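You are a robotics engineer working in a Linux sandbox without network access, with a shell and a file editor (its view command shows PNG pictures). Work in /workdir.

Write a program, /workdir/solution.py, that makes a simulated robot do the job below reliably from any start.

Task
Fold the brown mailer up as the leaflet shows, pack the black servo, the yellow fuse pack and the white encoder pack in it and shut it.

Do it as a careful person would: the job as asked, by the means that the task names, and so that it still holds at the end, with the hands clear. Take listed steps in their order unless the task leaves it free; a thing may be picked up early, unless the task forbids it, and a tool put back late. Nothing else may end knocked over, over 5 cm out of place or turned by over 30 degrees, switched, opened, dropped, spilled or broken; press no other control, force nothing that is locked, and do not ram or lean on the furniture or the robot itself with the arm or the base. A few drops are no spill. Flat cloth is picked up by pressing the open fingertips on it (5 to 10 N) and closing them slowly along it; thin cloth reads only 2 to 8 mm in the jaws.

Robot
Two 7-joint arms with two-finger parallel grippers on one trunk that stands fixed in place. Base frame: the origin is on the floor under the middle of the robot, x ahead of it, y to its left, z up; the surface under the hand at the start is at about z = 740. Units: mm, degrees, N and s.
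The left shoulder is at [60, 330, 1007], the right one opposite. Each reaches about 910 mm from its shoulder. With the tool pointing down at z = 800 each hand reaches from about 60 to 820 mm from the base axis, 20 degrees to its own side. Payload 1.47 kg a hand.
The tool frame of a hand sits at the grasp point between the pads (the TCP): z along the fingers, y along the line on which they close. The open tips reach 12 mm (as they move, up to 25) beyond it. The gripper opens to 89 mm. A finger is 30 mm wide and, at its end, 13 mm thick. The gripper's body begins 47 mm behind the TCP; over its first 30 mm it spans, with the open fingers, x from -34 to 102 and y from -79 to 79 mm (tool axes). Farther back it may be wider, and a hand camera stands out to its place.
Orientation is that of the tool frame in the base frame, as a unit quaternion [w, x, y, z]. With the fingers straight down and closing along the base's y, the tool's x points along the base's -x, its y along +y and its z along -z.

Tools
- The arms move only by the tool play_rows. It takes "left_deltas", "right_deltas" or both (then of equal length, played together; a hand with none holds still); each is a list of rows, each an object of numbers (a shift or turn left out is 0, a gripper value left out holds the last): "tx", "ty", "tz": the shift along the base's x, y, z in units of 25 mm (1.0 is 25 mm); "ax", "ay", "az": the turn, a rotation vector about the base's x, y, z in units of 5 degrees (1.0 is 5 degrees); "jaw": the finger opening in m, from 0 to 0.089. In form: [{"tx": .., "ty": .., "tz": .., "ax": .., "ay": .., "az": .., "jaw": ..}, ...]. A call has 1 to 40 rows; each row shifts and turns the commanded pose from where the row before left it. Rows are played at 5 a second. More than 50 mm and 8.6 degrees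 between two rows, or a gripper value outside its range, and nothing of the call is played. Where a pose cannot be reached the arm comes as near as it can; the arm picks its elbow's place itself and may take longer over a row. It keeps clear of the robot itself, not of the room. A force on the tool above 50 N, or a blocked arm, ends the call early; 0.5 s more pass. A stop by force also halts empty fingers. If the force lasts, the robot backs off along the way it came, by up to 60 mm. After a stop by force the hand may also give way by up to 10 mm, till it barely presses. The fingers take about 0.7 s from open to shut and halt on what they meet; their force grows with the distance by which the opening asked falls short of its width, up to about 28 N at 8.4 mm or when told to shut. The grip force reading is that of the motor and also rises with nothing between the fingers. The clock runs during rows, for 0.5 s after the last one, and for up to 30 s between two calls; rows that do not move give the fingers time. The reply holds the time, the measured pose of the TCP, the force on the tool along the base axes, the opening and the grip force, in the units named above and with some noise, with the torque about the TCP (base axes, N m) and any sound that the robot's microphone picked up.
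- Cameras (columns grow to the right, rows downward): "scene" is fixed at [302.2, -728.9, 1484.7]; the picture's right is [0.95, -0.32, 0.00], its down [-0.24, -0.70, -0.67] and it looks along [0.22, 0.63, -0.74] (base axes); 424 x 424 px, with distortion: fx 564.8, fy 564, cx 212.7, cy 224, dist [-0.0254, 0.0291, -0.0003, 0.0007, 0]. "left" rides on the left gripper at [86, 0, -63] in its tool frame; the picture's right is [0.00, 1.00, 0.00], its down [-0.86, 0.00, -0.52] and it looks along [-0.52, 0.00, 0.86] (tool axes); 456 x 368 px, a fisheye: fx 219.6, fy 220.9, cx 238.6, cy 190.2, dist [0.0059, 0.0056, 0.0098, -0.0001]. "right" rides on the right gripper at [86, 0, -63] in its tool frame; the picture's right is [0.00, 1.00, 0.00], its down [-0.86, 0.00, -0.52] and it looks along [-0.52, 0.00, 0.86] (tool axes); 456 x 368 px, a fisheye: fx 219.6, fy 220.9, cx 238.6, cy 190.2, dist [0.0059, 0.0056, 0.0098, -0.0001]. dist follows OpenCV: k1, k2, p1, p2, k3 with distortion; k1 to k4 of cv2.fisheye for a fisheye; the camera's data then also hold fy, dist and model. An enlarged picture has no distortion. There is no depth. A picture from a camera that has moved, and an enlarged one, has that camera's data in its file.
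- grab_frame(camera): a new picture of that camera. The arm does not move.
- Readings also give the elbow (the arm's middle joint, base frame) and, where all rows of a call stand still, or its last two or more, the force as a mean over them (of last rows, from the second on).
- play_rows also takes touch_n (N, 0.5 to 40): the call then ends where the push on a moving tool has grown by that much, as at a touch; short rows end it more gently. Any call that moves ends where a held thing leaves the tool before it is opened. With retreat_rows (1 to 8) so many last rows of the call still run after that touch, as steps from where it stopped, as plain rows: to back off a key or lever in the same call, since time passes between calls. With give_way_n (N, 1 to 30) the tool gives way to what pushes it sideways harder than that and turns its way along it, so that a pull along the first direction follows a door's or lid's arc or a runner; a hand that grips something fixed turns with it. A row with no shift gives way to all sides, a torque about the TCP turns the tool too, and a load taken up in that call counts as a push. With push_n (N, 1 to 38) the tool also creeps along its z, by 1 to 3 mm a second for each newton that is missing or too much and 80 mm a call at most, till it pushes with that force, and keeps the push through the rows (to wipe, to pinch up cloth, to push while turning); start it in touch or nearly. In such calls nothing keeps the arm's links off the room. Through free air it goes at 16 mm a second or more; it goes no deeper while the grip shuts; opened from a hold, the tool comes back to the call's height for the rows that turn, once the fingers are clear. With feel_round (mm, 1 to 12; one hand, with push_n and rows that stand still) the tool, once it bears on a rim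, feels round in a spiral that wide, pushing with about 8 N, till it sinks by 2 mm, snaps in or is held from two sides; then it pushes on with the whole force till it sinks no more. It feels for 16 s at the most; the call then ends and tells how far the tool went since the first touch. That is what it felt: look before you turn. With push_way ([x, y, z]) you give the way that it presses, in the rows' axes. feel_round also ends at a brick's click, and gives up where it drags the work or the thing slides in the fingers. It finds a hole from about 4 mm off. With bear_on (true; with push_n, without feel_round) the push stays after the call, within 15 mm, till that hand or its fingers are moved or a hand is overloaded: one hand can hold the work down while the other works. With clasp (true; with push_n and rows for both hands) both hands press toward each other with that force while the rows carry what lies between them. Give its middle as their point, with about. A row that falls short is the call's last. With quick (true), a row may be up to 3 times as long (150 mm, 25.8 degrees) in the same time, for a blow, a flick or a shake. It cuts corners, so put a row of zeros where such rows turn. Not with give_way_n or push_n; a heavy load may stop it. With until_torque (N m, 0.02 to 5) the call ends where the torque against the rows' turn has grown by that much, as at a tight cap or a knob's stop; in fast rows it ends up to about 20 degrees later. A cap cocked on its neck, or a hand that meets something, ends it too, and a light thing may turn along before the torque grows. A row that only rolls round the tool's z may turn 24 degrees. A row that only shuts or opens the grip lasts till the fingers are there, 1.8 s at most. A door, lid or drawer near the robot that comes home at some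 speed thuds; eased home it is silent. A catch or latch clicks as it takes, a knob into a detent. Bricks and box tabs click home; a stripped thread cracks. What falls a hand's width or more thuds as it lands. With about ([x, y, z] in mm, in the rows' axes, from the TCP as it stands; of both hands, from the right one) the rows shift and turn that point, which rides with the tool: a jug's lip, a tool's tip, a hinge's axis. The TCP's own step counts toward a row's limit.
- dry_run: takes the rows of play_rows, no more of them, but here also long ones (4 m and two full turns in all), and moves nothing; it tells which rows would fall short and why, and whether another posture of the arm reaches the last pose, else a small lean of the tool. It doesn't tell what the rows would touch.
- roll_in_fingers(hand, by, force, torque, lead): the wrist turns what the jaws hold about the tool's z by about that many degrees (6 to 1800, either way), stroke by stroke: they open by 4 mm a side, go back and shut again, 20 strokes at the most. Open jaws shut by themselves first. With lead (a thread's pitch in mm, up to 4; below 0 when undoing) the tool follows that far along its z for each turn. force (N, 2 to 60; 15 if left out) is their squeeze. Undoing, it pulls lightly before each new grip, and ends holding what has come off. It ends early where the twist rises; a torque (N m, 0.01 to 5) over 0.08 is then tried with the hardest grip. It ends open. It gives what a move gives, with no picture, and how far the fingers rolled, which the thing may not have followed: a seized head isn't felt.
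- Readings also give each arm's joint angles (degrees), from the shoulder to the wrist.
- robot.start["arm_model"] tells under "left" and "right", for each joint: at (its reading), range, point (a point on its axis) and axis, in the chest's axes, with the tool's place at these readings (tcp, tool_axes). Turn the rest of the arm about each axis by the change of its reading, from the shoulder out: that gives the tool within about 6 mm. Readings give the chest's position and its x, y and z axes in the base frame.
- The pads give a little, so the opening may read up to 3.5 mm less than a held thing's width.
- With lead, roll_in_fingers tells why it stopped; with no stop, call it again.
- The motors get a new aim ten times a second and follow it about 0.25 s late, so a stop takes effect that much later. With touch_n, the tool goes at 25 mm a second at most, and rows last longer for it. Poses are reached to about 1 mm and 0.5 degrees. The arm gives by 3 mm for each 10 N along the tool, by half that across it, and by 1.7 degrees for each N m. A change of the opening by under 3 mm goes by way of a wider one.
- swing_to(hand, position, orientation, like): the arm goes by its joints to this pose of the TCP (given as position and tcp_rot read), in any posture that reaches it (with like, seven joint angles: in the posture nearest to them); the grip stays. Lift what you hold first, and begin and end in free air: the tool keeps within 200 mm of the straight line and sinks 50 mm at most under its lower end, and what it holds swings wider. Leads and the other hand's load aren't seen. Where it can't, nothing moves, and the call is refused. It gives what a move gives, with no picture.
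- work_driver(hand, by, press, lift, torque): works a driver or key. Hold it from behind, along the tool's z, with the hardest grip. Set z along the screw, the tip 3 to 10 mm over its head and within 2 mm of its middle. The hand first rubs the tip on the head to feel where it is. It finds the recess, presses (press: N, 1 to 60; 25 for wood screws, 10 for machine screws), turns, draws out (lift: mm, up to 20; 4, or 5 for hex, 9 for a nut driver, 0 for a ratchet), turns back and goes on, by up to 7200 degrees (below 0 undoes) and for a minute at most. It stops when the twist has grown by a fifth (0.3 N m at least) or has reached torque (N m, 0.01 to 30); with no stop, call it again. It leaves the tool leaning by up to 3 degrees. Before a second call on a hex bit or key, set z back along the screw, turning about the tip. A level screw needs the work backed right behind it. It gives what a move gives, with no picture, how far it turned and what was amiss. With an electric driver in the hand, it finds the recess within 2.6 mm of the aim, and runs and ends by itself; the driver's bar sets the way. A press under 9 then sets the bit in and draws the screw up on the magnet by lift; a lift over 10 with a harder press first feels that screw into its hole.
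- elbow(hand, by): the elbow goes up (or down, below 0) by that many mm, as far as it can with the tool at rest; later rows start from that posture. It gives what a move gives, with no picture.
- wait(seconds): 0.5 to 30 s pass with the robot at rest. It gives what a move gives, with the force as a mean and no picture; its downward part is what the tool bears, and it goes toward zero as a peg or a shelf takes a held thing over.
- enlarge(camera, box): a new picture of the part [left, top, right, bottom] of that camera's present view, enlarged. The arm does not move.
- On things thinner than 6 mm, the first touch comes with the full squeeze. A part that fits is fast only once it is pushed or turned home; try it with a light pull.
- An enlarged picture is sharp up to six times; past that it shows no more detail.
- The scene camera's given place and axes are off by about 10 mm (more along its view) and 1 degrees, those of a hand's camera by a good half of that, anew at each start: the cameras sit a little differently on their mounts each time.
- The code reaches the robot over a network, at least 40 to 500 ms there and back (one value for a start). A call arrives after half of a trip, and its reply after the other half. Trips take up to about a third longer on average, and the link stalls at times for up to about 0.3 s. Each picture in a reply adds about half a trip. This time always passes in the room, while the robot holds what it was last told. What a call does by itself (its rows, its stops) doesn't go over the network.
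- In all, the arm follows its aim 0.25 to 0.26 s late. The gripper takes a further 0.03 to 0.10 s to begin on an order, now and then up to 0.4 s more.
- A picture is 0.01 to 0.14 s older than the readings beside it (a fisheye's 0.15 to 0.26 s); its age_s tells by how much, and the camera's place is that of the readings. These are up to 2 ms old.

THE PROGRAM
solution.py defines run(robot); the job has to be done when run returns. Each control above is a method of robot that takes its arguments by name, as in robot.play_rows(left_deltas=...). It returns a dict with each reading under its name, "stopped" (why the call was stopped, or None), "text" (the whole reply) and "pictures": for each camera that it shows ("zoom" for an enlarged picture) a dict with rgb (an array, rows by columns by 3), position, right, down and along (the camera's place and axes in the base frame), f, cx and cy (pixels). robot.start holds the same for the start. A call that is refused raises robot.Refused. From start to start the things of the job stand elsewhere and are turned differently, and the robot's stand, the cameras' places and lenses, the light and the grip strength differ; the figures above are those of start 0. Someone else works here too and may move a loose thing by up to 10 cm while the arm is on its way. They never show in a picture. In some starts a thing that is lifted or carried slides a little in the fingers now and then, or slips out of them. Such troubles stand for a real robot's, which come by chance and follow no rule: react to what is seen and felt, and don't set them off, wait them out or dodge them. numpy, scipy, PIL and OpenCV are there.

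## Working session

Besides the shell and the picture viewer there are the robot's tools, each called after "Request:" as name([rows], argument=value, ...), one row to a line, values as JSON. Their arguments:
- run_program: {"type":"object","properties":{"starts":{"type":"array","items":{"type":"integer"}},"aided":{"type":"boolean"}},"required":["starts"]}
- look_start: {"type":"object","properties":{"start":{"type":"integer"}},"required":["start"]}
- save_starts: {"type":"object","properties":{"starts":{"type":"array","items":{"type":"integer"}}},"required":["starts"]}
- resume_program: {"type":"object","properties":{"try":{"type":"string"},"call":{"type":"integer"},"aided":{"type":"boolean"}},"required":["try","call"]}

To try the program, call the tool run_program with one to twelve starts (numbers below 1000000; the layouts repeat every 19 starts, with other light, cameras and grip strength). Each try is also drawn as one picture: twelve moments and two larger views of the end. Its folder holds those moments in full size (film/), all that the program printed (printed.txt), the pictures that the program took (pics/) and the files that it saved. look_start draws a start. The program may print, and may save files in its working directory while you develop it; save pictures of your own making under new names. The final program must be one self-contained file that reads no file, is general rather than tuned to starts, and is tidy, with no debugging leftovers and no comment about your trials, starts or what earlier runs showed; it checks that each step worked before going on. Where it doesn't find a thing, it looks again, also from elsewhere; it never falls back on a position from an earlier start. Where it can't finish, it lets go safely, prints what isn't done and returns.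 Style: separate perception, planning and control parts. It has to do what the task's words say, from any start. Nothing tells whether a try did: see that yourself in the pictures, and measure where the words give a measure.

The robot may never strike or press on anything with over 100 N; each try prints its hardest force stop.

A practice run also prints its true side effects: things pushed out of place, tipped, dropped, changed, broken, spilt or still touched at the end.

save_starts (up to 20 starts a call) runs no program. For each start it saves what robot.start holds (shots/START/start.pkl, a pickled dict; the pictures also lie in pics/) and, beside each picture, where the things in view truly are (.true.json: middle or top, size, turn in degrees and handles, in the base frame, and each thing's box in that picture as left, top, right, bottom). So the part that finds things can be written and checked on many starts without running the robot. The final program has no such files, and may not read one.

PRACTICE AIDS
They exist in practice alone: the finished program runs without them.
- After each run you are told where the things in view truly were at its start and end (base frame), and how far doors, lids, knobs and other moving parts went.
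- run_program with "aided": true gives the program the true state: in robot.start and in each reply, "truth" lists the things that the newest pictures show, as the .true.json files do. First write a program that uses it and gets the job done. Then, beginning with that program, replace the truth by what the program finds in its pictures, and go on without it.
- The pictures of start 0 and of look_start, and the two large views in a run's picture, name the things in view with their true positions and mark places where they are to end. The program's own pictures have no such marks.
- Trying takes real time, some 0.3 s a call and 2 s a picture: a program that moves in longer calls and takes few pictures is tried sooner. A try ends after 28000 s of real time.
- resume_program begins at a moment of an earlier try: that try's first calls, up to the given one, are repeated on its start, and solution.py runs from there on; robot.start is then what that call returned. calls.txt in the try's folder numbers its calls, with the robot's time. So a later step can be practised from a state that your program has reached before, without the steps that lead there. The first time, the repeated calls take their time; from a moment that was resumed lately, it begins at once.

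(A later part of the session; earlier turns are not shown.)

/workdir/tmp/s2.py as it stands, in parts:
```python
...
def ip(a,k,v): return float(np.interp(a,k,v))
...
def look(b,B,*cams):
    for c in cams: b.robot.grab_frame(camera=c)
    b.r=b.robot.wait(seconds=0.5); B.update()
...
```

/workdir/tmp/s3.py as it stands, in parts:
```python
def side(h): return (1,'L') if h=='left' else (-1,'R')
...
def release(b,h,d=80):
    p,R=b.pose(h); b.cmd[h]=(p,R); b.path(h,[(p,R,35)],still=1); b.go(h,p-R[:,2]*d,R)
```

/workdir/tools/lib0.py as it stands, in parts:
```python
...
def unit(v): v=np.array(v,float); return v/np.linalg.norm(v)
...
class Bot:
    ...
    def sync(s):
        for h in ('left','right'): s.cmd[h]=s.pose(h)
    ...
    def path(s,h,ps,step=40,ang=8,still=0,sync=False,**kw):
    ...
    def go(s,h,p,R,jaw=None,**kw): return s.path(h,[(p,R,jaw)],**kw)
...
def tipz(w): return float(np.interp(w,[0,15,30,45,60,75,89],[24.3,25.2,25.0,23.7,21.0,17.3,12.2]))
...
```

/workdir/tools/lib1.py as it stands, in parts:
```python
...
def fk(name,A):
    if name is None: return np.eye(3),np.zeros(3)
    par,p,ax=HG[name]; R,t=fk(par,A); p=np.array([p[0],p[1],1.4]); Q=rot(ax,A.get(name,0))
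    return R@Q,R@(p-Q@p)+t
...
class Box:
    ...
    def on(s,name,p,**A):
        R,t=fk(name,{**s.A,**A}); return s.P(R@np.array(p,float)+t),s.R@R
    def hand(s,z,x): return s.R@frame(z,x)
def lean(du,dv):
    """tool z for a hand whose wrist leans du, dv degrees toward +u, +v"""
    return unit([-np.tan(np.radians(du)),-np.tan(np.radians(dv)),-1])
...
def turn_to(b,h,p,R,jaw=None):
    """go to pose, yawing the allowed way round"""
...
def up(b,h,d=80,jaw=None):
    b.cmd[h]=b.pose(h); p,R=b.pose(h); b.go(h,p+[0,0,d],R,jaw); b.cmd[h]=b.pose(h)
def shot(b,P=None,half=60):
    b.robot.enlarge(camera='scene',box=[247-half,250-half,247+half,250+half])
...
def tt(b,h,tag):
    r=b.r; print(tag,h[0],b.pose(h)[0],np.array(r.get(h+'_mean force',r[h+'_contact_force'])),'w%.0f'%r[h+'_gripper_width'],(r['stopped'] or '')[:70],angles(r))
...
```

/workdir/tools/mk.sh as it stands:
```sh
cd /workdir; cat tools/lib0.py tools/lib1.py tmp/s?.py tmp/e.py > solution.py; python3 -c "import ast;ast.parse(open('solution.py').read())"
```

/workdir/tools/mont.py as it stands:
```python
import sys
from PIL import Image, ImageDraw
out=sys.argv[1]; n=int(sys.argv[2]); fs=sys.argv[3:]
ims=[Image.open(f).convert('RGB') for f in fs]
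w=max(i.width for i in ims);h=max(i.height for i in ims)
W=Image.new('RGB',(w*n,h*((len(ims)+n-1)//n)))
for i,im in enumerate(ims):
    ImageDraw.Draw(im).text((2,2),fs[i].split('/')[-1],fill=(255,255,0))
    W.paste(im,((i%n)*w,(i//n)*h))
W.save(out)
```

Request:
resume_program(try="041_start9", call=184, aided=true)

```text
start 9: the program ran to its end; ended at 450 s after 49 calls; force stops 0; side effects: mailer left side is still touched; mailer left inner is still touched; picture: runs/042_start9/film.png
truly, at the start (base frame, mm): brown mailer middle [539.0, -54.0, 741.0], turned -90.0 degrees; black servo middle [510.0, 264.0, 750.0], turned 41.0 degrees; brown mailer inside top [543.0, -54.0, 743.0], turned -90.0 degrees; yellow fuse pack middle [620.0, 228.0, 748.0], turned 67.0 degrees; white encoder pack middle [613.0, -462.0, 749.0], turned -114.0 degrees; brown mailer left front ear middle [452.0, 56.0, 741.0], turned to -0.0 degrees (shut 90.0, open 0.0); brown mailer left inner wall middle [538.0, 135.0, 741.0], turned to 0.0 degrees (shut 90.0, open 0.0); brown mailer left wall top middle [538.0, 101.0, 741.0], turned to 0.0 degrees (shut 90.0, open 0.0); brown mailer left outer wall middle [538.0, 66.0, 741.0], turned to -0.0 degrees (shut 90.0, open 0.0); brown mailer right front ear middle [453.0, -164.0, 741.0], turned to -0.0 degrees (shut 90.0, open 0.0); brown mailer right outer wall middle [539.0, -174.0, 741.0], turned to -0.0 degrees (shut 90.0, open 0.0); brown mailer right wall top middle [539.0, -209.0, 741.0], turned to 0.0 degrees (shut 90.0, open 0.0); brown mailer front wall middle [451.0, -54.0, 741.0], turned to 0.0 degrees (shut 90.0, open 0.0); brown mailer right inner wall middle [540.0, -243.0, 741.0], turned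 to 0.0 degrees (shut 90.0, open 0.0); brown mailer left back ear middle [625.0, 57.0, 741.0], turned to 0.0 degrees (shut 90.0, open 0.0); brown mailer right back ear middle [626.0, -163.0, 741.0], turned to 0.0 degrees (shut 90.0, open 0.0)
truly, at the end (base frame, mm): brown mailer middle [472.0, -20.0, 742.0], turned -94.0 degrees; black servo middle [510.0, 264.0, 750.0], turned 41.0 degrees; brown mailer inside top [476.0, -20.0, 743.0], turned -94.0 degrees; yellow fuse pack middle [620.0, 228.0, 748.0], turned 67.0 degrees; white encoder pack middle [613.0, -462.0, 749.0], turned -114.0 degrees; brown mailer left front ear middle [445.0, 68.0, 773.0], turned to 89.5 degrees (shut 90.0, open 0.0); brown mailer left wall top middle [478.0, 65.0, 805.0], turned to 85.7 degrees (shut 90.0, open 0.0); brown mailer left inner wall middle [478.0, 62.0, 774.0], turned to 94.7 degrees (shut 90.0, open 0.0); brown mailer left outer wall middle [478.0, 69.0, 773.0], turned to 89.6 degrees (shut 90.0, open 0.0); brown mailer left back ear middle [513.0, 63.0, 774.0], turned to 89.5 degrees (shut 90.0, open 0.0); brown mailer front wall middle [414.0, -16.0, 773.0], turned to 86.8 degrees (shut 90.0, open 0.0); brown mailer left lid wing middle [522.0, 53.0, 861.0], turned to 91.8 degrees (shut 90.0, open 0.0); brown mailer tuck flap middle [526.0, -24.0, 934.0], turned to 46.8 degrees (shut 90.0, open 0.0); brown mailer right lid wing middle [511.0, -99.0, 861.0], turned to 90.8 degrees (shut 90.0, open 0.0); brown mailer back wall middle [532.0, -24.0, 773.0], turned to 83.7 degrees (shut 90.0, open 0.0); brown mailer lid middle [540.0, -25.0, 859.0], turned to 1.5 degrees (shut 90.0, open 0.0)
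truly, parts that move: brown mailer left front ear turns from 90 (shut) to 0 (open) degrees: -0 at the start, -0 to 89.5 on the way, 89.5 at the end; brown mailer left inner wall turns from 90 (shut) to 0 (open) degrees: 0 at the start, 0 to 94.7 on the way, 94.7 at the end; brown mailer left wall top turns from 90 (shut) to 0 (open) degrees: 0 at the start, 0 to 85.7 on the way, 85.7 at the end; brown mailer left outer wall turns from 90 (shut) to 0 (open) degrees: -0 at the start, -0 to 89.7 on the way, 89.6 at the end; brown mailer right front ear turns from 90 (shut) to 0 (open) degrees: -0 at the start, -0 to 91.9 on the way, 89.5 at the end; brown mailer right outer wall turns from 90 (shut) to 0 (open) degrees: -0 at the start, -0 to 90.5 on the way, 89.5 at the end; brown mailer right wall top turns from 90 (shut) to 0 (open) degrees: 0 at the start, 0 to 98.6 on the way, 86.5 at the end; brown mailer front wall turns from 90 (shut) to 0 (open) degrees: 0 at the start, 0 to 86.9 on the way, 86.8 at the end
lidpinch l [544.2  34.1 917.3] [0.1 0.1 0.1] w3  M474,-20,742/-94.0/0 bw=86 fw=87 Lbe=90 Liw=94 Low=90 Lwt=85 lid=1 Rwt=86
lidhold l [541.2  34.4 917.7] [ 0.  -0.1  0.4] w3  M473,-20,741/-94.0/0 bw=86 fw=87 Lbe=90 Liw=94 Low=90 Lwt=85 lid=2 Rwt=86
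w0 r [ 551.6 -168.2  871.6] [-0.4  0.3  0.6] w0  M473,-20,742/-94.0/0 bw=86 Liw=94 Lwt=85 lid=2 Rbe=90 Riw=93 Row=90 Rwt=86
wpeak r [494.  -74.3 869.8] [-1.3 -0.  -0.1] w0  M474,-20,742/-94.0/0 bw=86 Lwt=85 lid=2 Rbe=90 Rfe=90 Riw=93 Rlidg=164 Row=90 Rwt=86
wing r [ 471.6 -179.5  897.8] [-0.9  0.5  0.6] w0  M473,-20,742/-94.0/0 bw=86 Lwt=85 lid=2 Rbe=90 Rfe=90 Riw=93 Rlidg=92 Row=90 Rwt=86
free l [548.2 206.1 999. ] [-0.2  0.4 -0.2] w35  M473,-20,741/-94.0/0 Low=90 Lwt=85 lid=2 Rbe=90 Rfe=90 Riw=93 Rlidg=92 Row=90 Rwt=86
lidpinch r [533.1 -82.4 917.5] [ 0.1 -0.1 -0. ] w3  M473,-20,742/-94.0/0 bw=86 Lwt=85 lid=1 Rbe=90 Rfe=90 Riw=93 Rlidg=92 Row=90 Rwt=86
lidhold r [532.3 -81.9 917.4] [0.1 0.2 0. ] w3  M472,-19,742/-94.0/0 bw=86 Lwt=85 lid=2 Rbe=90 Rfe=90 Riw=93 Rlidg=92 Row=90 Rwt=86
w0 l [569.5 116.5 872. ] [ 0.3 -0.2 -0.1] w0  M472,-19,742/-94.0/0 bw=86 Liw=94 Low=90 Lwt=86 lid=2 Rbe=90 Riw=93 Rlidg=92 Rwt=86
wpeak l [499.6  32.  869.7] [-1.5  0.1 -0.4] w0  M473,-19,742/-94.0/0 bw=86 fw=87 Lfe=90 Liw=94 Llidg=162 Low=90 Lwt=86 lid=2 Rlidg=92 Rwt=86
wing l [491.6 139.7 899.3] [-0.2  0.3 -0.8] w0  M472,-20,742/-94.0/0 bw=86 Lfe=90 Liw=94 Llidg=92 Low=90 Lwt=86 lid=2 Rbe=90 Rlidg=92 Rwt=86
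sidehold l [446.9  67.8 801.3] [-0.5  0.   2.8] w10  M472,-20,742/-94.0/0 bw=86 fw=87 Lfe=90 Liw=95 Llidg=92 Low=90 Lwt=86 lid=2 Rlidg=92 Rwt=86
tuckpinch r [534.6 -79.4 961.9] [0.  0.1 0. ] w3  M472,-20,742/-94.0/0 bw=86 fw=87 Lfe=90 Liw=95 Llidg=92 Low=90 Lwt=86 lid=1 Riw=93 Rlidg=92
50 r [507.3 -77.2 948.9] [-0.9 -0.6  1.6] w3  M473,-20,742/-94.0/0 bw=86 fw=87 Lfe=90 Liw=95 Llidg=92 Low=90 Lwt=86 lid=-2 Rlidg=92 Rwt=86 tuck=48
102 r [497.4 -75.7 911.4] [-3.6  0.2  2. ] w3  M474,-19,741/-94.0/0 bw=84 fw=87 Lfe=90 Liw=95 Llidg=92 Low=90 Lwt=86 Rlidg=91 Rwt=86 tuck=98
48 r [507.4 -77.7 949.4] [-0.4 -0.6 -0.2] w3  M472,-19,742/-94.0/0 bw=84 fw=87 Lfe=90 Liw=95 Llidg=92 Low=90 Lwt=86 lid=2 Rlidg=91 Rwt=86 tuck=47
tuck r [ 476.5 -118.1  979.8] [-0.4  0.5  0.2] w35  M472,-20,742/-94.0/0 bw=84 fw=87 Lfe=90 Liw=95 Llidg=92 Low=90 Lwt=86 lid=2 Riw=93 Rlidg=91 tuck=47
end l [446.6  67.7 801.3] [-0.6  0.5  3.3] w10  M472,-20,741/-94.0/0 bw=84 fw=87 Lbe=90 Lfe=90 Liw=95 Llidg=92 Low=90 Lwt=86 lid=2 Rlidg=91 tuck=47
```

```bash
cd /workdir; cat > tmp/s6.py <<'E'
def shutpose(B,h,bw,lid,th,lam,r,extra=0,wmin=0):
    s,S=side(h); A=dict(bw=bw,lid=lid,tuck=th); R=B.hand(lean(lam,0),-s*Y); z=R[:,2]
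    y=unit(B.R@X-z*(z@B.R@X)); P,Q=B.on('tuck',[229+r,0,0],**A)
    P=P+y*6.5*np.clip(-(Q[:,2]@y)/0.15,0,1)
    L=np.array([B.on('lid',[u,0,0],**A)[0] for u in np.arange(119,231,0.5)])-P
    L=L[L@z<=0]; w=max(wmin,(L@y).max() if len(L) else 0)
    P=P-y*extra; w+=extra
    return P+y*w/2-z*tipz(w),R,w
def shut(b,B,h):
    bw=B.A['bw']; t0=B.A['tuck']
    K=np.array([(bw,1,t0-14,0,30,42),(bw,1,t0,0,30,42),(bw+1,3,90,0,30,42),(87,6,118,0,30,30),(90,30,118,-5,28,0),(91,58,118,-15,26,0),(91,67,114,-15,26,0),(91,73,109,-15,26,0)],float)
    def f(k): return shutpose(B,h,*k[:5],wmin=k[5])
    p,R,w=f(K[0]); turn_to(b,h,p+[0,0,40],R,w); look(b,B,h); b.go(h,p,R)
    for k0,k1 in zip(K,K[1:]):
        n=int(np.abs(k1-k0)[:3].max()/6)+1
        b.path(h,[f(k0+(k1-k0)*t) for t in np.arange(1,n+1)/n],step=8,still=1); tt(b,h,k1[1:3])
    p,R,w=shutpose(B,h,91,73,109,-15,26,extra=22); b.path(h,[(p,R,w)],still=2); tt(b,h,'open')
    R=B.hand(-Z,R[:,0]@B.R); w=65
    for z in (74,68,65,62):
        b.go(h,B.P([-15-w/2,0,z+tipz(w)]),R,w,step=4,still=2); tt(b,h,z)
    b.r=b.robot.wait(seconds=3); up(b,h,8); tt(b,h,'up8'); up(b,h,60); b.r=b.robot.wait(seconds=3); tt(b,h,'up'); b.r=b.robot.wait(seconds=20); tt(b,h,'20s')
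E
cat > tmp/e.py <<'E'
def run(robot):
    b=Bot(robot); B=Box(b); b.sync()
    release(b,'left'); b.go('left',B.P([-60,250,200]),b.cmd['left'][1]); look(b,B,'left','right')
    b.go('right',B.P([0,-100,290]),b.cmd['right'][1])
    shut(b,B,'right'); look(b,B,'left','right'); shot(b,half=60)
E
sh tools/mk.sh; tail -1 runs/042_start9/calls.txt
```

```text
233 449.5 s wait
```

Request:
resume_program(try="042_start9", call=233, aided=true)

```text
start 9: the program ran to its end; ended at 513 s after 32 calls; force stops 0; side effects: none; picture: runs/043_start9/film.png
truly, at the start (base frame, mm): brown mailer middle [539.0, -54.0, 741.0], turned -90.0 degrees; black servo middle [510.0, 264.0, 750.0], turned 41.0 degrees; brown mailer inside top [543.0, -54.0, 743.0], turned -90.0 degrees; yellow fuse pack middle [620.0, 228.0, 748.0], turned 67.0 degrees; white encoder pack middle [613.0, -462.0, 749.0], turned -114.0 degrees; brown mailer left front ear middle [452.0, 56.0, 741.0], turned to -0.0 degrees (shut 90.0, open 0.0); brown mailer left inner wall middle [538.0, 135.0, 741.0], turned to 0.0 degrees (shut 90.0, open 0.0); brown mailer left wall top middle [538.0, 101.0, 741.0], turned to 0.0 degrees (shut 90.0, open 0.0); brown mailer left outer wall middle [538.0, 66.0, 741.0], turned to -0.0 degrees (shut 90.0, open 0.0); brown mailer right front ear middle [453.0, -164.0, 741.0], turned to -0.0 degrees (shut 90.0, open 0.0); brown mailer right outer wall middle [539.0, -174.0, 741.0], turned to -0.0 degrees (shut 90.0, open 0.0); brown mailer right wall top middle [539.0, -209.0, 741.0], turned to 0.0 degrees (shut 90.0, open 0.0); brown mailer front wall middle [451.0, -54.0, 741.0], turned to 0.0 degrees (shut 90.0, open 0.0); brown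 mailer right inner wall middle [540.0, -243.0, 741.0], turned to 0.0 degrees (shut 90.0, open 0.0); brown mailer left back ear middle [625.0, 57.0, 741.0], turned to 0.0 degrees (shut 90.0, open 0.0); brown mailer right back ear middle [626.0, -163.0, 741.0], turned to 0.0 degrees (shut 90.0, open 0.0)
truly, at the end (base frame, mm): brown mailer middle [468.0, -23.0, 741.0], turned -94.0 degrees; black servo middle [510.0, 264.0, 750.0], turned 41.0 degrees; brown mailer inside top [472.0, -24.0, 743.0], turned -94.0 degrees; yellow fuse pack middle [620.0, 228.0, 748.0], turned 67.0 degrees; white encoder pack middle [613.0, -462.0, 749.0], turned -114.0 degrees; brown mailer tuck flap middle [415.0, -19.0, 867.0], turned to 47.6 degrees (shut 90.0, open 0.0); brown mailer lid middle [485.0, -24.0, 838.0], turned to 55.2 degrees (shut 90.0, open 0.0); brown mailer left lid wing middle [476.0, 53.0, 820.0], turned to 91.3 degrees (shut 90.0, open 0.0); brown mailer right lid wing middle [465.0, -100.0, 820.0], turned to 91.8 degrees (shut 90.0, open 0.0); brown mailer front wall middle [410.0, -19.0, 773.0], turned to 86.8 degrees (shut 90.0, open 0.0); brown mailer left wall top middle [475.0, 62.0, 805.0], turned to 85.3 degrees (shut 90.0, open 0.0); brown mailer right wall top middle [462.0, -108.0, 805.0], turned to 86.5 degrees (shut 90.0, open 0.0); brown mailer left front ear middle [441.0, 64.0, 773.0], turned to 89.5 degrees (shut 90.0, open 0.0); brown mailer left inner wall middle [474.0, 58.0, 774.0], turned to 94.0 degrees (shut 90.0, open 0.0); brown mailer right front ear middle [429.0, -106.0, 773.0], turned to 89.5 degrees (shut 90.0, open 0.0); brown mailer right inner wall middle [463.0, -105.0, 774.0], turned to 92.8 degrees (shut 90.0, open 0.0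)
truly, parts that move: brown mailer left front ear turns from 90 (shut) to 0 (open) degrees: -0 at the start, -0 to 89.5 on the way, 89.5 at the end; brown mailer left inner wall turns from 90 (shut) to 0 (open) degrees: 0 at the start, 0 to 94.8 on the way, 94 at the end; brown mailer left wall top turns from 90 (shut) to 0 (open) degrees: 0 at the start, 0 to 85.7 on the way, 85.3 at the end; brown mailer left outer wall turns from 90 (shut) to 0 (open) degrees: -0 at the start, -0 to 89.6 on the way, 89.5 at the end; brown mailer right front ear turns from 90 (shut) to 0 (open) degrees: -0 at the start, -0 to 89.5 on the way, 89.5 at the end; brown mailer right outer wall turns from 90 (shut) to 0 (open) degrees: -0 at the start, -0 to 89.5 on the way, 89.5 at the end; brown mailer right wall top turns from 90 (shut) to 0 (open) degrees: 0 at the start, 0 to 86.5 on the way, 86.5 at the end; brown mailer front wall turns from 90 (shut) to 0 (open) degrees: 0 at the start, 0 to 86.8 on the way, 86.8 at the end
[ 1.  47.3] r [553.3 -25.9 961.9] [ 0.9 -0.4 -0.7] w42  M471,-20,741/-94.0/0 bw=84 Liw=94 Llidg=91 Low=90 Lwt=85 lid=2 Rbe=90 Riw=93 Rlidg=92 Rwt=86 tuck=48
[ 3. 90.] r [530.8 -24.  942.8] [1.  0.6 2.7] w42  M471,-21,741/-94.0/0 bw=84 Liw=94 Llidg=91 Low=90 Lwt=85 lid=8 Rbe=90 Riw=93 Rlidg=92 Rwt=86 tuck=81
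[  6. 118.] r [514.2 -23.1 928.1] [ 0.2 -0.9  4.9] w30  M471,-21,741/-94.0/0 bw=84 Liw=94 Llidg=91 Low=90 Lwt=85 lid=11 Rbe=90 Riw=93 Rlidg=92 Rwt=86 tuck=108
[ 30. 118.] r [469.4 -19.2 904.2] [ 0.  -0.8  2.2] w30  M472,-20,741/-94.0/0 bw=84 fw=87 Liw=94 Llidg=91 Low=90 Lwt=85 lid=40 Riw=93 Rlidg=92 Rwt=86 tuck=100
[ 58. 118.] r [439.9 -17.  864.2] [-1.   0.7  1.4] w34  M481,-21,741/-94.0/0 fw=87 Lfe=90 Liw=94 Llidg=91 Lwt=85 lid=69 Rfe=90 Riw=93 Rlidg=92 Rwt=86 tuck=76
[ 67. 114.] r [439.2 -17.5 849.5] [-0.5  0.5  2.5] w43  M484,-22,741/-94.0/0 fw=87 Lfe=90 Liw=94 Llidg=91 Lwt=85 lid=77 Rfe=90 Riw=93 Rlidg=92 Rwt=86 tuck=66
[ 73. 109.] r [439.9 -17.4 839. ] [-1.   0.   1.4] w51  M486,-22,741/-94.0/0 fw=87 Lfe=90 Liw=94 Llidg=91 Lwt=85 lid=82 Rfe=90 Riw=93 Rlidg=92 Rwt=86 tuck=60
open r [430.5 -17.4 831.4] [0.2 0.1 1.1] w73  M484,-23,741/-94.0/0 fw=87 Lfe=90 Liw=94 Llidg=91 Lwt=85 lid=81 Rfe=90 Riw=93 Rlidg=92 Rwt=86 tuck=60
74 r [423.9 -16.2 835.9] [-0.1 -0.3  2.5] w65  M474,-22,741/-93.0/0 fw=87 Lfe=90 Liw=94 Llidg=91 Lwt=85 lid=87 Rfe=90 Riw=93 Rlidg=92 Rwt=86 tuck=50
68 r [425.4 -16.3 831.9] [ 1.  -0.8  5.8] w66  M474,-22,741/-93.0/0 fw=87 Lfe=90 Liw=94 Llidg=91 Lwt=85 lid=89 Rfe=90 Riw=93 Rlidg=92 Rwt=86 tuck=40
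65 r [427.3 -16.4 829.6] [ 1.3 -1.8  7.3] w66  M474,-22,741/-93.0/0 fw=87 Lfe=90 Liw=94 Llidg=91 Lwt=85 lid=90 Rfe=90 Riw=93 Rlidg=92 Rwt=86 tuck=34
62 r [427.2 -16.3 828.1] [ 2.3 -1.   8.4] w67  M473,-22,741/-93.0/0 fw=87 Lfe=90 Liw=94 Llidg=91 Lwt=85 lid=90 Rfe=90 Riw=93 Rlidg=92 Rwt=86 tuck=31
up8 r [424.5 -16.1 831. ] [-0.9 -0.4  2.9] w65  M473,-22,741/-93.0/0 fw=87 Lfe=90 Liw=94 Llidg=91 Lwt=85 lid=88 Rfe=90 Riw=93 Rlidg=92 Rwt=86 tuck=38
up r [424.8 -16.7 891. ] [-0.1 -0.1 -0. ] w65  M468,-23,741/-94.0/0 fw=87 Lfe=90 Liw=94 Llidg=91 Lwt=85 lid=55 Rfe=90 Riw=93 Rlidg=92 Rwt=86 tuck=48
20s r [424.8 -16.6 891. ] [0.1 0.  0. ] w65  M468,-23,741/-94.0/0 fw=87 Lfe=90 Liw=94 Llidg=91 Lwt=85 lid=55 Rfe=90 Riw=93 Rlidg=92 Rwt=86 tuck=48
```

```bash
cd /workdir; python3 tools/mont.py tmp/a.png 3 runs/043_start9/film/0[2-7]*.png; head -5 runs/043_start9/printed.txt; tail -32 runs/043_start9/calls.txt | tr '\n' ';'
```

```text
[ 1.  47.3] r [553.3 -25.9 961.9] [ 0.9 -0.4 -0.7] w42  M471,-20,741/-94.0/0 bw=84 Liw=94 Llidg=91 Low=90 Lwt=85 lid=2 Rbe=90 Riw=93 Rlidg=92 Rwt=86 tuck=48
[ 3. 90.] r [530.8 -24.  942.8] [1.  0.6 2.7] w42  M471,-21,741/-94.0/0 bw=84 Liw=94 Llidg=91 Low=90 Lwt=85 lid=8 Rbe=90 Riw=93 Rlidg=92 Rwt=86 tuck=81
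[  6. 118.] r [514.2 -23.1 928.1] [ 0.2 -0.9  4.9] w30  M471,-21,741/-94.0/0 bw=84 Liw=94 Llidg=91 Low=90 Lwt=85 lid=11 Rbe=90 Riw=93 Rlidg=92 Rwt=86 tuck=108
[ 30. 118.] r [469.4 -19.2 904.2] [ 0.  -0.8  2.2] w30  M472,-20,741/-94.0/0 bw=84 fw=87 Liw=94 Llidg=91 Low=90 Lwt=85 lid=40 Riw=93 Rlidg=92 Rwt=86 tuck=100
[ 58. 118.] r [439.9 -17.  864.2] [-1.   0.7  1.4] w34  M481,-21,741/-94.0/0 fw=87 Lfe=90 Liw=94 Llidg=91 Lwt=85 lid=69 Rfe=90 Riw=93 Rlidg=92 Rwt=86 tuck=76
234 451.6 s play_rows;235 452.8 s play_rows;236 454.4 s play_rows;237 454.5 s grab_frame;238 454.6 s grab_frame;239 455.8 s wait;240 456.8 s play_rows;241 459.2 s play_rows;242 459.3 s grab_frame;243 460.4 s wait;244 461.4 s play_rows;245 462.8 s play_rows;246 465.2 s play_rows;247 467.1 s play_rows;248 469.9 s play_rows;249 473.3 s play_rows;250 474.5 s play_rows;251 475.8 s play_rows;252 477.0 s play_rows;253 478.3 s play_rows;254 479.7 s play_rows;255 480.9 s play_rows;256 482.1 s play_rows;257 485.7 s wait;258 486.5 s play_rows;259 487.5 s play_rows;260 491.1 s wait;261 511.6 s wait;262 511.8 s grab_frame;263 511.9 s grab_frame;264 513.0 s wait;265 513.1 s enlarge;
```

View /workdir/tmp/a.png

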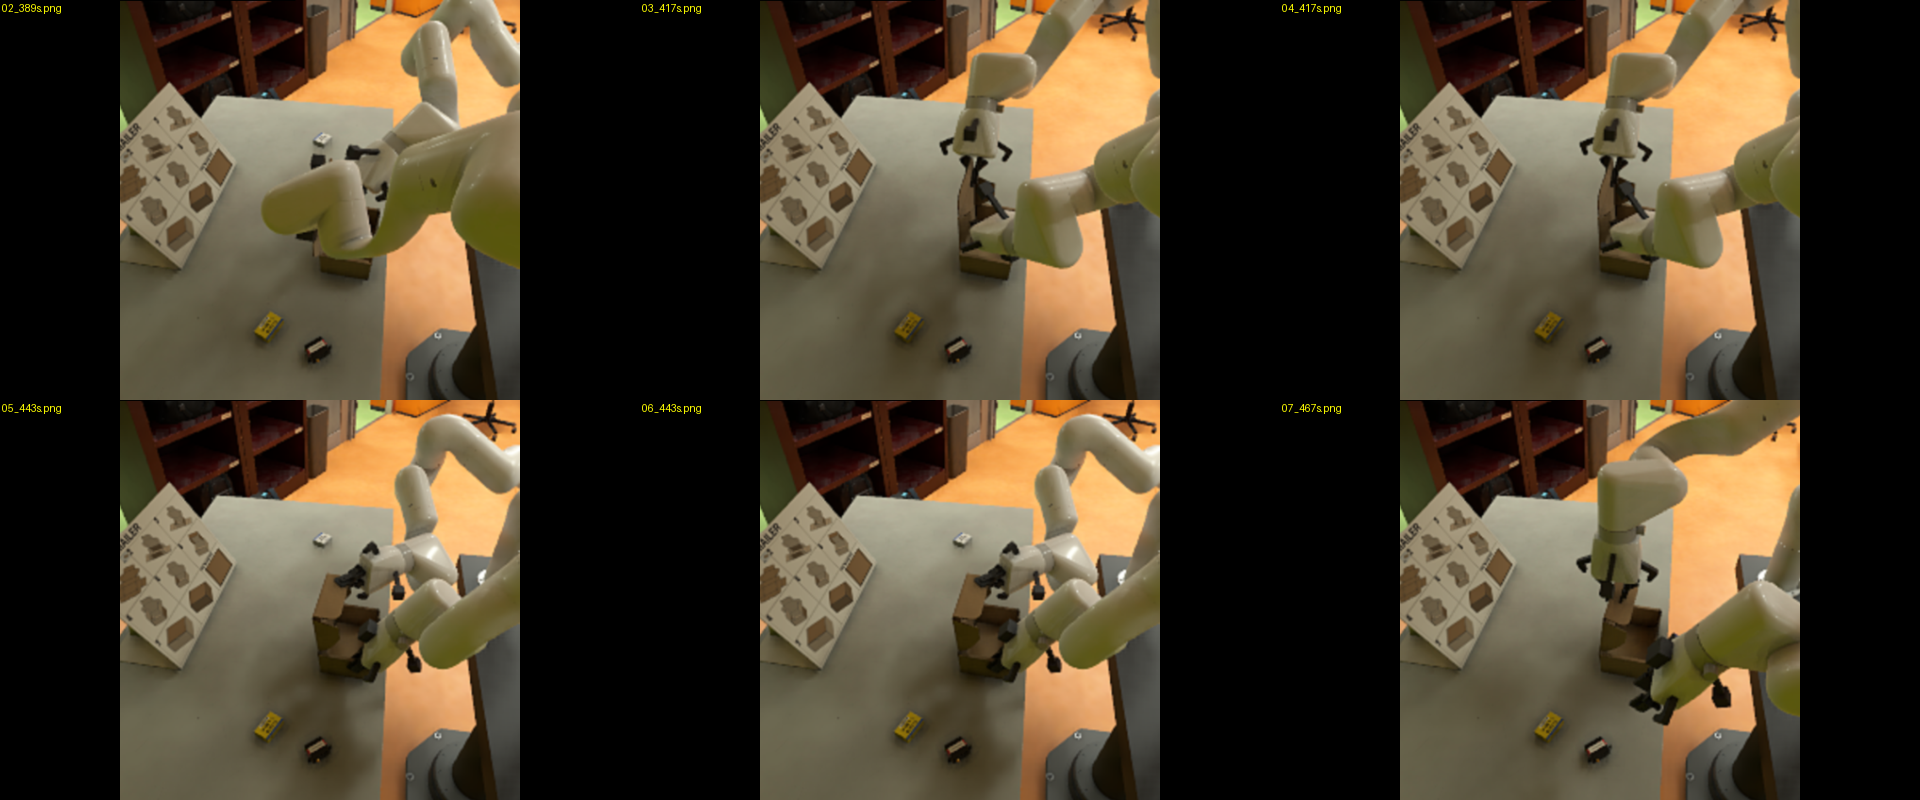

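```bash
cd /workdir; cat > tmp/s6.py <<'E'
def chord(B,h,F,K,v=0):
    """hand whose inner fingertip edges are at F and K (u,z in the box frame)"""
    s,S=side(h); d=K-F; w=np.linalg.norm(d); d=d/w
    R=B.hand([d[1],0,-d[0]],-s*Y); m=(F+K)/2
    return B.P([m[0],v,m[1]])-R[:,2]*tipz(w),R,w
def uz(name,u,**A):
    Q,t=fk(name,A); return (Q@np.array([u,0,0])+t)[[0,2]]
def shut(b,B,h):
    bw=84; t0=B.A['tuck']; r=38; TH=130
    def push(lid,th):
        F=uz('tuck',229+r,bw=bw,lid=lid,tuck=th)+[6.5*np.clip((96-lid-th)/8,0,1),0]; return chord(B,h,F,F+[ip(th,[100,TH],[62,37]),0])
    def vee(lid,th=TH): return chord(B,h,uz('tuck',229+r,bw=bw,lid=lid,tuck=th),uz('lid',229-r,bw=bw,lid=lid))
    def go(f,k0,k1,tag,step=8):
        k0=np.array(k0,float);k1=np.array(k1,float); n=int(np.abs(k1-k0).max()/6)+1
        b.path(h,[f(*(k0+(k1-k0)*t)) for t in np.arange(1,n+1)/n],step=step,still=1); tt(b,h,tag+str(k1))
    p,R,w=push(1,t0-16); turn_to(b,h,p+[0,0,40],R,w); look(b,B,h); b.go(h,p,R)
    go(push,(1,t0-16),(1,t0),'p'); go(push,(1,t0),(10,90),'p'); go(push,(10,90),(31,TH),'p')
    b.path(h,[vee(31)],still=2); tt(b,h,'vee')
    go(vee,(31,),(55,),'v'); go(vee,(55,),(76,),'v')
    K=uz('lid',229-r,bw=bw,lid=76); F0=uz('tuck',229+r,bw=bw,lid=76,tuck=TH); F1=np.array([-68,78.])
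    b.path(h,[chord(B,h,F0+(F1-F0)*t,K) for t in (.25,.5,.75,1)],step=6,still=2); tt(b,h,'open')
    for lid in (83,90,96,99):
        K=uz('lid',229-r,bw=bw,lid=lid); b.go(h,*chord(B,h,np.array([-68,K[1]+0.]),K),step=4,still=2); tt(b,h,lid)
    b.r=b.robot.wait(seconds=3); up(b,h,8); tt(b,h,'up8'); up(b,h,60); b.r=b.robot.wait(seconds=3); tt(b,h,'up'); b.r=b.robot.wait(seconds=20); tt(b,h,'20s')
E
cat > tmp/e.py <<'E'
def run(robot):
    b=Bot(robot); B=Box(b); b.sync(); B.A['tuck']=47
    shut(b,B,'right'); look(b,B,'left','right'); shot(b,half=60)
E
sh tools/mk.sh
```

```text
(no output)
```

Request:
resume_program(try="043_start9", call=243, aided=true)

```text
start 9: the program ran to its end; ended at 516 s after 24 calls; force stops 0; side effects: none; picture: runs/044_start9/film.png
truly, at the start (base frame, mm): brown mailer middle [539.0, -54.0, 741.0], turned -90.0 degrees; black servo middle [510.0, 264.0, 750.0], turned 41.0 degrees; brown mailer inside top [543.0, -54.0, 743.0], turned -90.0 degrees; yellow fuse pack middle [620.0, 228.0, 748.0], turned 67.0 degrees; white encoder pack middle [613.0, -462.0, 749.0], turned -114.0 degrees; brown mailer left front ear middle [452.0, 56.0, 741.0], turned to -0.0 degrees (shut 90.0, open 0.0); brown mailer left inner wall middle [538.0, 135.0, 741.0], turned to 0.0 degrees (shut 90.0, open 0.0); brown mailer left wall top middle [538.0, 101.0, 741.0], turned to 0.0 degrees (shut 90.0, open 0.0); brown mailer left outer wall middle [538.0, 66.0, 741.0], turned to -0.0 degrees (shut 90.0, open 0.0); brown mailer right front ear middle [453.0, -164.0, 741.0], turned to -0.0 degrees (shut 90.0, open 0.0); brown mailer right outer wall middle [539.0, -174.0, 741.0], turned to -0.0 degrees (shut 90.0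, open 0.0); brown mailer right wall top middle [539.0, -209.0, 741.0], turned to 0.0 degrees (shut 90.0, open 0.0); brown mailer front wall middle [451.0, -54.0, 741.0], turned to 0.0 degrees (shut 90.0, open 0.0); brown mailer right inner wall middle [540.0, -243.0, 741.0], turned to 0.0 degrees (shut 90.0, open 0.0); brown mailer left back ear middle [625.0, 57.0, 741.0], turned to 0.0 degrees (shut 90.0, open 0.0); brown mailer right back ear middle [626.0, -163.0, 741.0], turned to 0.0 degrees (shut 90.0, open 0.0)
truly, at the end (base frame, mm): brown mailer middle [467.0, -20.0, 741.0], turned -94.0 degrees; black servo middle [510.0, 264.0, 750.0], turned 41.0 degrees; brown mailer inside top [471.0, -21.0, 743.0], turned -94.0 degrees; yellow fuse pack middle [620.0, 228.0, 748.0], turned 67.0 degrees; white encoder pack middle [613.0, -462.0, 749.0], turned -114.0 degrees; brown mailer lid middle [471.0, -21.0, 811.0], turned to 84.4 degrees (shut 90.0, open 0.0); brown mailer tuck flap middle [415.0, -17.0, 790.0], turned to 93.0 degrees (shut 90.0, open 0.0); brown mailer front wall middle [409.0, -16.0, 773.0], turned to 86.7 degrees (shut 90.0, open 0.0); brown mailer left wall top middle [473.0, 65.0, 805.0], turned to 85.4 degrees (shut 90.0, open 0.0); brown mailer right wall top middle [461.0, -105.0, 805.0], turned to 86.5 degrees (shut 90.0, open 0.0); brown mailer left lid wing middle [473.0, 56.0, 788.0], turned to 91.3 degrees (shut 90.0, open 0.0); brown mailer left front ear middle [440.0, 67.0, 773.0], turned to 89.5 degrees (shut 90.0, open 0.0); brown mailer right front ear middle [428.0, -103.0, 773.0], turned to 89.5 degrees (shut 90.0, open 0.0); brown mailer left inner wall middle [473.0, 61.0, 774.0], turned to 93.9 degrees (shut 90.0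, open 0.0); brown mailer right inner wall middle [462.0, -102.0, 774.0], turned to 92.8 degrees (shut 90.0, open 0.0); brown mailer back wall middle [524.0, -24.0, 773.0], turned to 88.5 degrees (shut 90.0, open 0.0)
truly, parts that move: brown mailer left front ear turns from 90 (shut) to 0 (open) degrees: -0 at the start, -0 to 89.5 on the way, 89.5 at the end; brown mailer left inner wall turns from 90 (shut) to 0 (open) degrees: 0 at the start, 0 to 94.8 on the way, 93.9 at the end; brown mailer left wall top turns from 90 (shut) to 0 (open) degrees: 0 at the start, 0 to 85.6 on the way, 85.4 at the end; brown mailer left outer wall turns from 90 (shut) to 0 (open) degrees: -0 at the start, -0 to 89.6 on the way, 89.6 at the end; brown mailer right front ear turns from 90 (shut) to 0 (open) degrees: -0 at the start, -0 to 89.5 on the way, 89.5 at the end; brown mailer right outer wall turns from 90 (shut) to 0 (open) degrees: -0 at the start, -0 to 89.5 on the way, 89.5 at the end; brown mailer right wall top turns from 90 (shut) to 0 (open) degrees: 0 at the start, 0 to 86.5 on the way, 86.5 at the end; brown mailer front wall turns from 90 (shut) to 0 (open) degrees: 0 at the start, 0 to 86.8 on the way, 86.7 at the end
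p[ 1. 47.] r [557.3 -25.3 963.2] [ 0.1 -0.8 -1. ] w62  M471,-20,741/-94.0/0 bw=84 Liw=94 Llidg=91 Low=90 Lwt=85 lid=2 Rbe=90 Riw=93 Rlidg=92 Rwt=86 tuck=50
p[10. 90.] r [519.9 -22.9 932.8] [ 0.1 -0.9  3.3] w62  M470,-20,741/-94.0/0 bw=84 Liw=94 Llidg=91 Low=90 Lwt=85 lid=14 Rbe=89 Riw=93 Rlidg=92 Rwt=86 tuck=86
p[ 31. 130.] r [488.9 -20.7 895. ] [0.9 0.4 2.8] w38  M469,-20,741/-94.0/0 bw=87 fw=87 Liw=94 Llidg=91 Lwt=85 lid=22 Rbe=90 Riw=93 Rlidg=92 Rwt=86 tuck=130
vee r [488.7 -20.7 895.9] [ 0.8 -0.6  3.8] w34  M466,-20,741/-94.0/0 bw=87 fw=87 Liw=94 Llidg=91 Lwt=85 lid=20 Rbe=90 Riw=93 Rlidg=92 Rwt=86 tuck=135
v[55.] r [455.2 -17.9 868.6] [-0.7 -0.4  3.3] w34  M466,-20,741/-94.0/0 bw=88 fw=87 Liw=94 Llidg=91 Low=90 Lwt=85 lid=45 Riw=93 Rlidg=92 Rwt=86 tuck=138
v[76.] r [437.3 -17.2 835.5] [-1.3  0.9  2.1] w34  M469,-21,741/-94.0/0 bw=88 fw=87 Liw=94 Llidg=91 Lwt=85 lid=69 Rfe=90 Riw=93 Rlidg=92 Rwt=86 tuck=137
open r [432.2 -16.3 843.6] [-0.   0.2  2.5] w65  M469,-19,741/-94.0/0 bw=88 fw=87 Liw=94 Llidg=91 Lwt=85 lid=69 Rfe=90 Riw=93 Rlidg=92 Rwt=86 tuck=99
83 r [435.  -16.7 842.5] [-0.4 -0.5  2.7] w61  M468,-20,741/-94.0/0 bw=88 fw=87 Liw=94 Llidg=91 Lwt=85 lid=76 Rfe=90 Riw=93 Rlidg=92 Rwt=86 tuck=97
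90 r [434.2 -17.5 833.7] [-0.   0.5  2.2] w59  M468,-20,741/-94.0/0 bw=88 fw=87 Liw=94 Llidg=91 Lwt=85 lid=85 Rfe=90 Riw=93 Rlidg=92 Rwt=86 tuck=93
96 r [433.1 -17.9 826.4] [0.3 0.5 1.8] w59  M468,-21,741/-94.0/0 bw=88 fw=87 Liw=94 Llidg=91 Lwt=85 lid=92 Rfe=90 Riw=93 Rlidg=92 Rwt=86 tuck=87
99 r [433.9 -17.  824.2] [-0.2 -1.1  4. ] w59  M468,-20,741/-94.0/0 bw=88 fw=87 Liw=94 Llidg=91 Lwt=85 lid=94 Rfe=90 Riw=93 Rlidg=92 Rwt=86 tuck=85
up8 r [433.5 -17.8 830.6] [ 0.7 -0.1  2.4] w59  M468,-20,741/-94.0/0 bw=88 fw=87 Liw=94 Llidg=91 Lwt=85 lid=88 Rfe=90 Riw=93 Rlidg=92 Rwt=86 tuck=90
up r [433.  -18.1 889. ] [ 0.1 -0.1  0.2] w59  M467,-20,741/-94.0/0 bw=88 fw=87 Liw=94 Llidg=91 Lwt=85 lid=84 Rfe=90 Riw=93 Rlidg=92 Rwt=86 tuck=93
20s r [433.  -18.1 889. ] [-0. -0.  0.] w59  M467,-20,741/-94.0/0 bw=88 fw=87 Liw=94 Llidg=91 Lwt=85 lid=84 Rfe=90 Riw=93 Rlidg=92 Rwt=86 tuck=93
```

```bash
cd /workdir; python3 tools/mont.py tmp/a.png 3 $(ls runs/044_start9/pics/*.png | tail -3); grep -c heard runs/044_start9/printed.txt; tail -24 runs/044_start9/calls.txt | tr '\n' ';'
```

```text
0
244 461.4 s play_rows;245 461.4 s grab_frame;246 462.6 s wait;247 463.5 s play_rows;248 464.9 s play_rows;249 467.5 s play_rows;250 470.4 s play_rows;251 471.6 s play_rows;252 474.4 s play_rows;253 476.7 s play_rows;254 478.9 s play_rows;255 480.3 s play_rows;256 481.9 s play_rows;257 483.3 s play_rows;258 484.5 s play_rows;259 488.1 s wait;260 489.6 s play_rows;261 490.8 s play_rows;262 494.3 s wait;263 514.9 s wait;264 515.1 s grab_frame;265 515.2 s grab_frame;266 516.3 s wait;267 516.4 s enlarge;
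```

View /workdir/tmp/a.png

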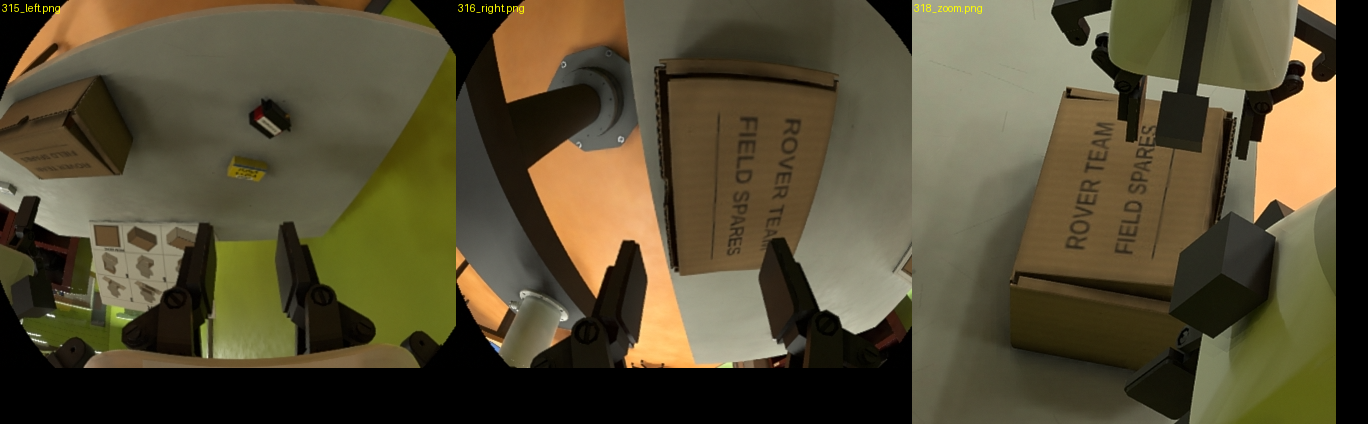

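```bash
cd /workdir; sed -i 's/r=38; TH=130/r=38; TH=110/; s/go(push,(10,90),(31,TH),.p.)/go(push,(10,90),(36,TH),"p")/; s/b.path(h,\[vee(31)\]/b.path(h,[vee(36)]/; s/go(vee,(31,),(55,)/go(vee,(36,),(55,)/; s/ip(th,\[100,TH\],\[62,37\])/ip(th,[92,TH],[62,48])/; s/bw=84; t0/bw=86; t0/; s/for lid in (83,90,96,99)/for lid in (83,90,96)/' tmp/s6.py; grep -c "TH=110" tmp/s6.py; sh tools/mk.sh
```

```text
1
```

Request:
resume_program(try="043_start9", call=243, aided=true)

```text
start 9: the program ran to its end; ended at 515 s after 23 calls; force stops 0; side effects: none; picture: runs/045_start9/film.png
truly, at the start (base frame, mm): brown mailer middle [539.0, -54.0, 741.0], turned -90.0 degrees; black servo middle [510.0, 264.0, 750.0], turned 41.0 degrees; brown mailer inside top [543.0, -54.0, 743.0], turned -90.0 degrees; yellow fuse pack middle [620.0, 228.0, 748.0], turned 67.0 degrees; white encoder pack middle [613.0, -462.0, 749.0], turned -114.0 degrees; brown mailer left front ear middle [452.0, 56.0, 741.0], turned to -0.0 degrees (shut 90.0, open 0.0); brown mailer left inner wall middle [538.0, 135.0, 741.0], turned to 0.0 degrees (shut 90.0, open 0.0); brown mailer left wall top middle [538.0, 101.0, 741.0], turned to 0.0 degrees (shut 90.0, open 0.0); brown mailer left outer wall middle [538.0, 66.0, 741.0], turned to -0.0 degrees (shut 90.0, open 0.0); brown mailer right front ear middle [453.0, -164.0, 741.0], turned to -0.0 degrees (shut 90.0, open 0.0); brown mailer right outer wall middle [539.0, -174.0, 741.0], turned to -0.0 degrees (shut 90.0, open 0.0); brown mailer right wall top middle [539.0, -209.0, 741.0], turned to 0.0 degrees (shut 90.0, open 0.0); brown mailer front wall middle [451.0, -54.0, 741.0], turned to 0.0 degrees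 (shut 90.0, open 0.0); brown mailer right inner wall middle [540.0, -243.0, 741.0], turned to 0.0 degrees (shut 90.0, open 0.0); brown mailer left back ear middle [625.0, 57.0, 741.0], turned to 0.0 degrees (shut 90.0, open 0.0); brown mailer right back ear middle [626.0, -163.0, 741.0], turned to 0.0 degrees (shut 90.0, open 0.0)
truly, at the end (base frame, mm): brown mailer middle [463.0, -19.0, 741.0], turned -94.0 degrees; black servo middle [510.0, 264.0, 750.0], turned 41.0 degrees; yellow fuse pack middle [620.0, 228.0, 748.0], turned 67.0 degrees; white encoder pack middle [613.0, -462.0, 749.0], turned -114.0 degrees; brown mailer lid middle [468.0, -19.0, 802.0], turned to 95.1 degrees (shut 90.0, open 0.0); brown mailer tuck flap middle [412.0, -15.0, 772.0], turned to 83.9 degrees (shut 90.0, open 0.0); brown mailer front wall middle [403.0, -15.0, 772.0], turned to 83.7 degrees (shut 90.0, open 0.0); brown mailer right wall top middle [458.0, -104.0, 805.0], turned to 86.5 degrees (shut 90.0, open 0.0); brown mailer left wall top middle [469.0, 66.0, 805.0], turned to 85.3 degrees (shut 90.0, open 0.0); brown mailer left lid wing middle [473.0, 57.0, 779.0], turned to 91.3 degrees (shut 90.0, open 0.0); brown mailer right front ear middle [423.0, -101.0, 774.0], turned to 89.5 degrees (shut 90.0, open 0.0); brown mailer left front ear middle [434.0, 69.0, 774.0], turned to 89.5 degrees (shut 90.0, open 0.0); brown mailer right inner wall middle [458.0, -100.0, 774.0], turned to 92.8 degrees (shut 90.0, open 0.0); brown mailer left inner wall middle [469.0, 63.0, 774.0], turned to 94.0 degrees (shut 90.0, open 0.0); brown mailer back wall middle [521.0, -22.0, 773.0], turned to 87.3 degrees (shut 90.0, open 0.0); brown mailer right outer wall middle [457.0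, -107.0, 773.0], turned to 89.5 degrees (shut 90.0, open 0.0)
truly, parts that move: brown mailer left front ear turns from 90 (shut) to 0 (open) degrees: -0 at the start, -0 to 89.5 on the way, 89.5 at the end; brown mailer left inner wall turns from 90 (shut) to 0 (open) degrees: 0 at the start, 0 to 94 on the way, 94 at the end; brown mailer left wall top turns from 90 (shut) to 0 (open) degrees: 0 at the start, 0 to 85.3 on the way, 85.3 at the end; brown mailer left outer wall turns from 90 (shut) to 0 (open) degrees: -0 at the start, -0 to 89.5 on the way, 89.5 at the end; brown mailer right front ear turns from 90 (shut) to 0 (open) degrees: -0 at the start, -0 to 89.5 on the way, 89.5 at the end; brown mailer right outer wall turns from 90 (shut) to 0 (open) degrees: -0 at the start, -0 to 89.5 on the way, 89.5 at the end; brown mailer right wall top turns from 90 (shut) to 0 (open) degrees: 0 at the start, 0 to 86.5 on the way, 86.5 at the end; brown mailer front wall turns from 90 (shut) to 0 (open) degrees: 0 at the start, 0 to 86.8 on the way, 83.7 at the end
p[ 1. 47.] r [550.3 -25.3 962.5] [ 0.9 -0.1  1.1] w62  M472,-20,741/-94.0/0 bw=84 Liw=94 Llidg=91 Low=90 Lwt=85 lid=2 Rbe=90 Riw=93 Rlidg=92 Rwt=86 tuck=55
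p[10. 90.] r [514.3 -23.  932. ] [ 0.7 -0.8  1.8] w62  M470,-20,741/-94.0/0 bw=85 Liw=94 Llidg=91 Low=90 Lwt=85 lid=13 Rbe=90 Riw=93 Rlidg=92 Rwt=86 tuck=86
p[ 36. 110.] r [472.6 -19.5 891.7] [-1.4  1.2  2.6] w49  M470,-19,741/-94.0/0 bw=87 fw=87 Liw=94 Llidg=91 Lwt=85 lid=32 Riw=93 Rlidg=92 Row=90 Rwt=86 tuck=109
vee r [474.1 -20.1 892.2] [-0.8 -0.7  5.2] w47  M470,-19,741/-94.0/0 bw=87 fw=87 Liw=94 Llidg=91 Lwt=85 lid=31 Riw=93 Rlidg=92 Row=90 Rwt=86 tuck=110
v[55.] r [448.6 -17.7 866.8] [-0.3  0.9  3.1] w47  M471,-19,741/-94.0/0 bw=87 fw=87 Lfe=90 Liw=94 Llidg=91 Lwt=85 lid=52 Riw=93 Rlidg=92 Rwt=86 tuck=110
v[76.] r [432.7 -16.8 834.9] [-0.8 -1.   7.3] w46  M474,-20,741/-94.0/0 fw=84 Lfe=90 Liw=94 Llidg=91 Lwt=85 lid=72 Rfe=90 Riw=93 Rlidg=92 Rwt=86 tuck=108
open r [431.1 -16.9 842.8] [-0.1 -0.6  3. ] w62  M464,-19,741/-94.0/0 fw=84 Lfe=90 Liw=94 Llidg=91 Lwt=85 lid=72 Rfe=90 Riw=93 Rlidg=92 Rwt=86 tuck=94
83 r [433.4 -17.  840.8] [-0.1  0.6  3.3] w58  M462,-19,741/-94.0/0 fw=84 Lfe=90 Liw=94 Llidg=91 Lwt=85 lid=79 Rfe=90 Riw=93 Rlidg=92 Rwt=86 tuck=93
90 r [432.8 -16.7 832.3] [-0.4  0.5  3. ] w58  M463,-19,741/-94.0/0 fw=84 Lfe=90 Liw=94 Llidg=91 Lwt=85 lid=87 Rfe=90 Riw=93 Rlidg=92 Rwt=86 tuck=90
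96 r [432.9 -16.8 825.4] [-0.9  0.3  4.6] w56  M463,-19,741/-94.0/0 fw=84 Lfe=90 Liw=94 Llidg=91 Lwt=85 lid=95 Rfe=90 Riw=93 Rlidg=92 Rwt=86 tuck=84
up8 r [432.8 -17.8 832. ] [-0.4 -0.2  0.1] w56  M463,-19,741/-94.0/0 fw=84 Lfe=90 Liw=94 Llidg=91 Lwt=85 lid=95 Rfe=90 Riw=93 Rlidg=92 Rwt=86 tuck=84
up r [432.9 -17.5 892.5] [-0.1 -0.1 -0.1] w56  M463,-19,741/-94.0/0 fw=84 Lfe=90 Liw=94 Llidg=91 Lwt=85 lid=95 Rfe=90 Riw=93 Rlidg=92 Rwt=86 tuck=84
20s r [432.9 -17.5 892.5] [-0. -0.  0.] w56  M463,-19,741/-94.0/0 fw=84 Lfe=90 Liw=94 Llidg=91 Lwt=85 lid=95 Rfe=90 Riw=93 Rlidg=92 Rwt=86 tuck=84
```

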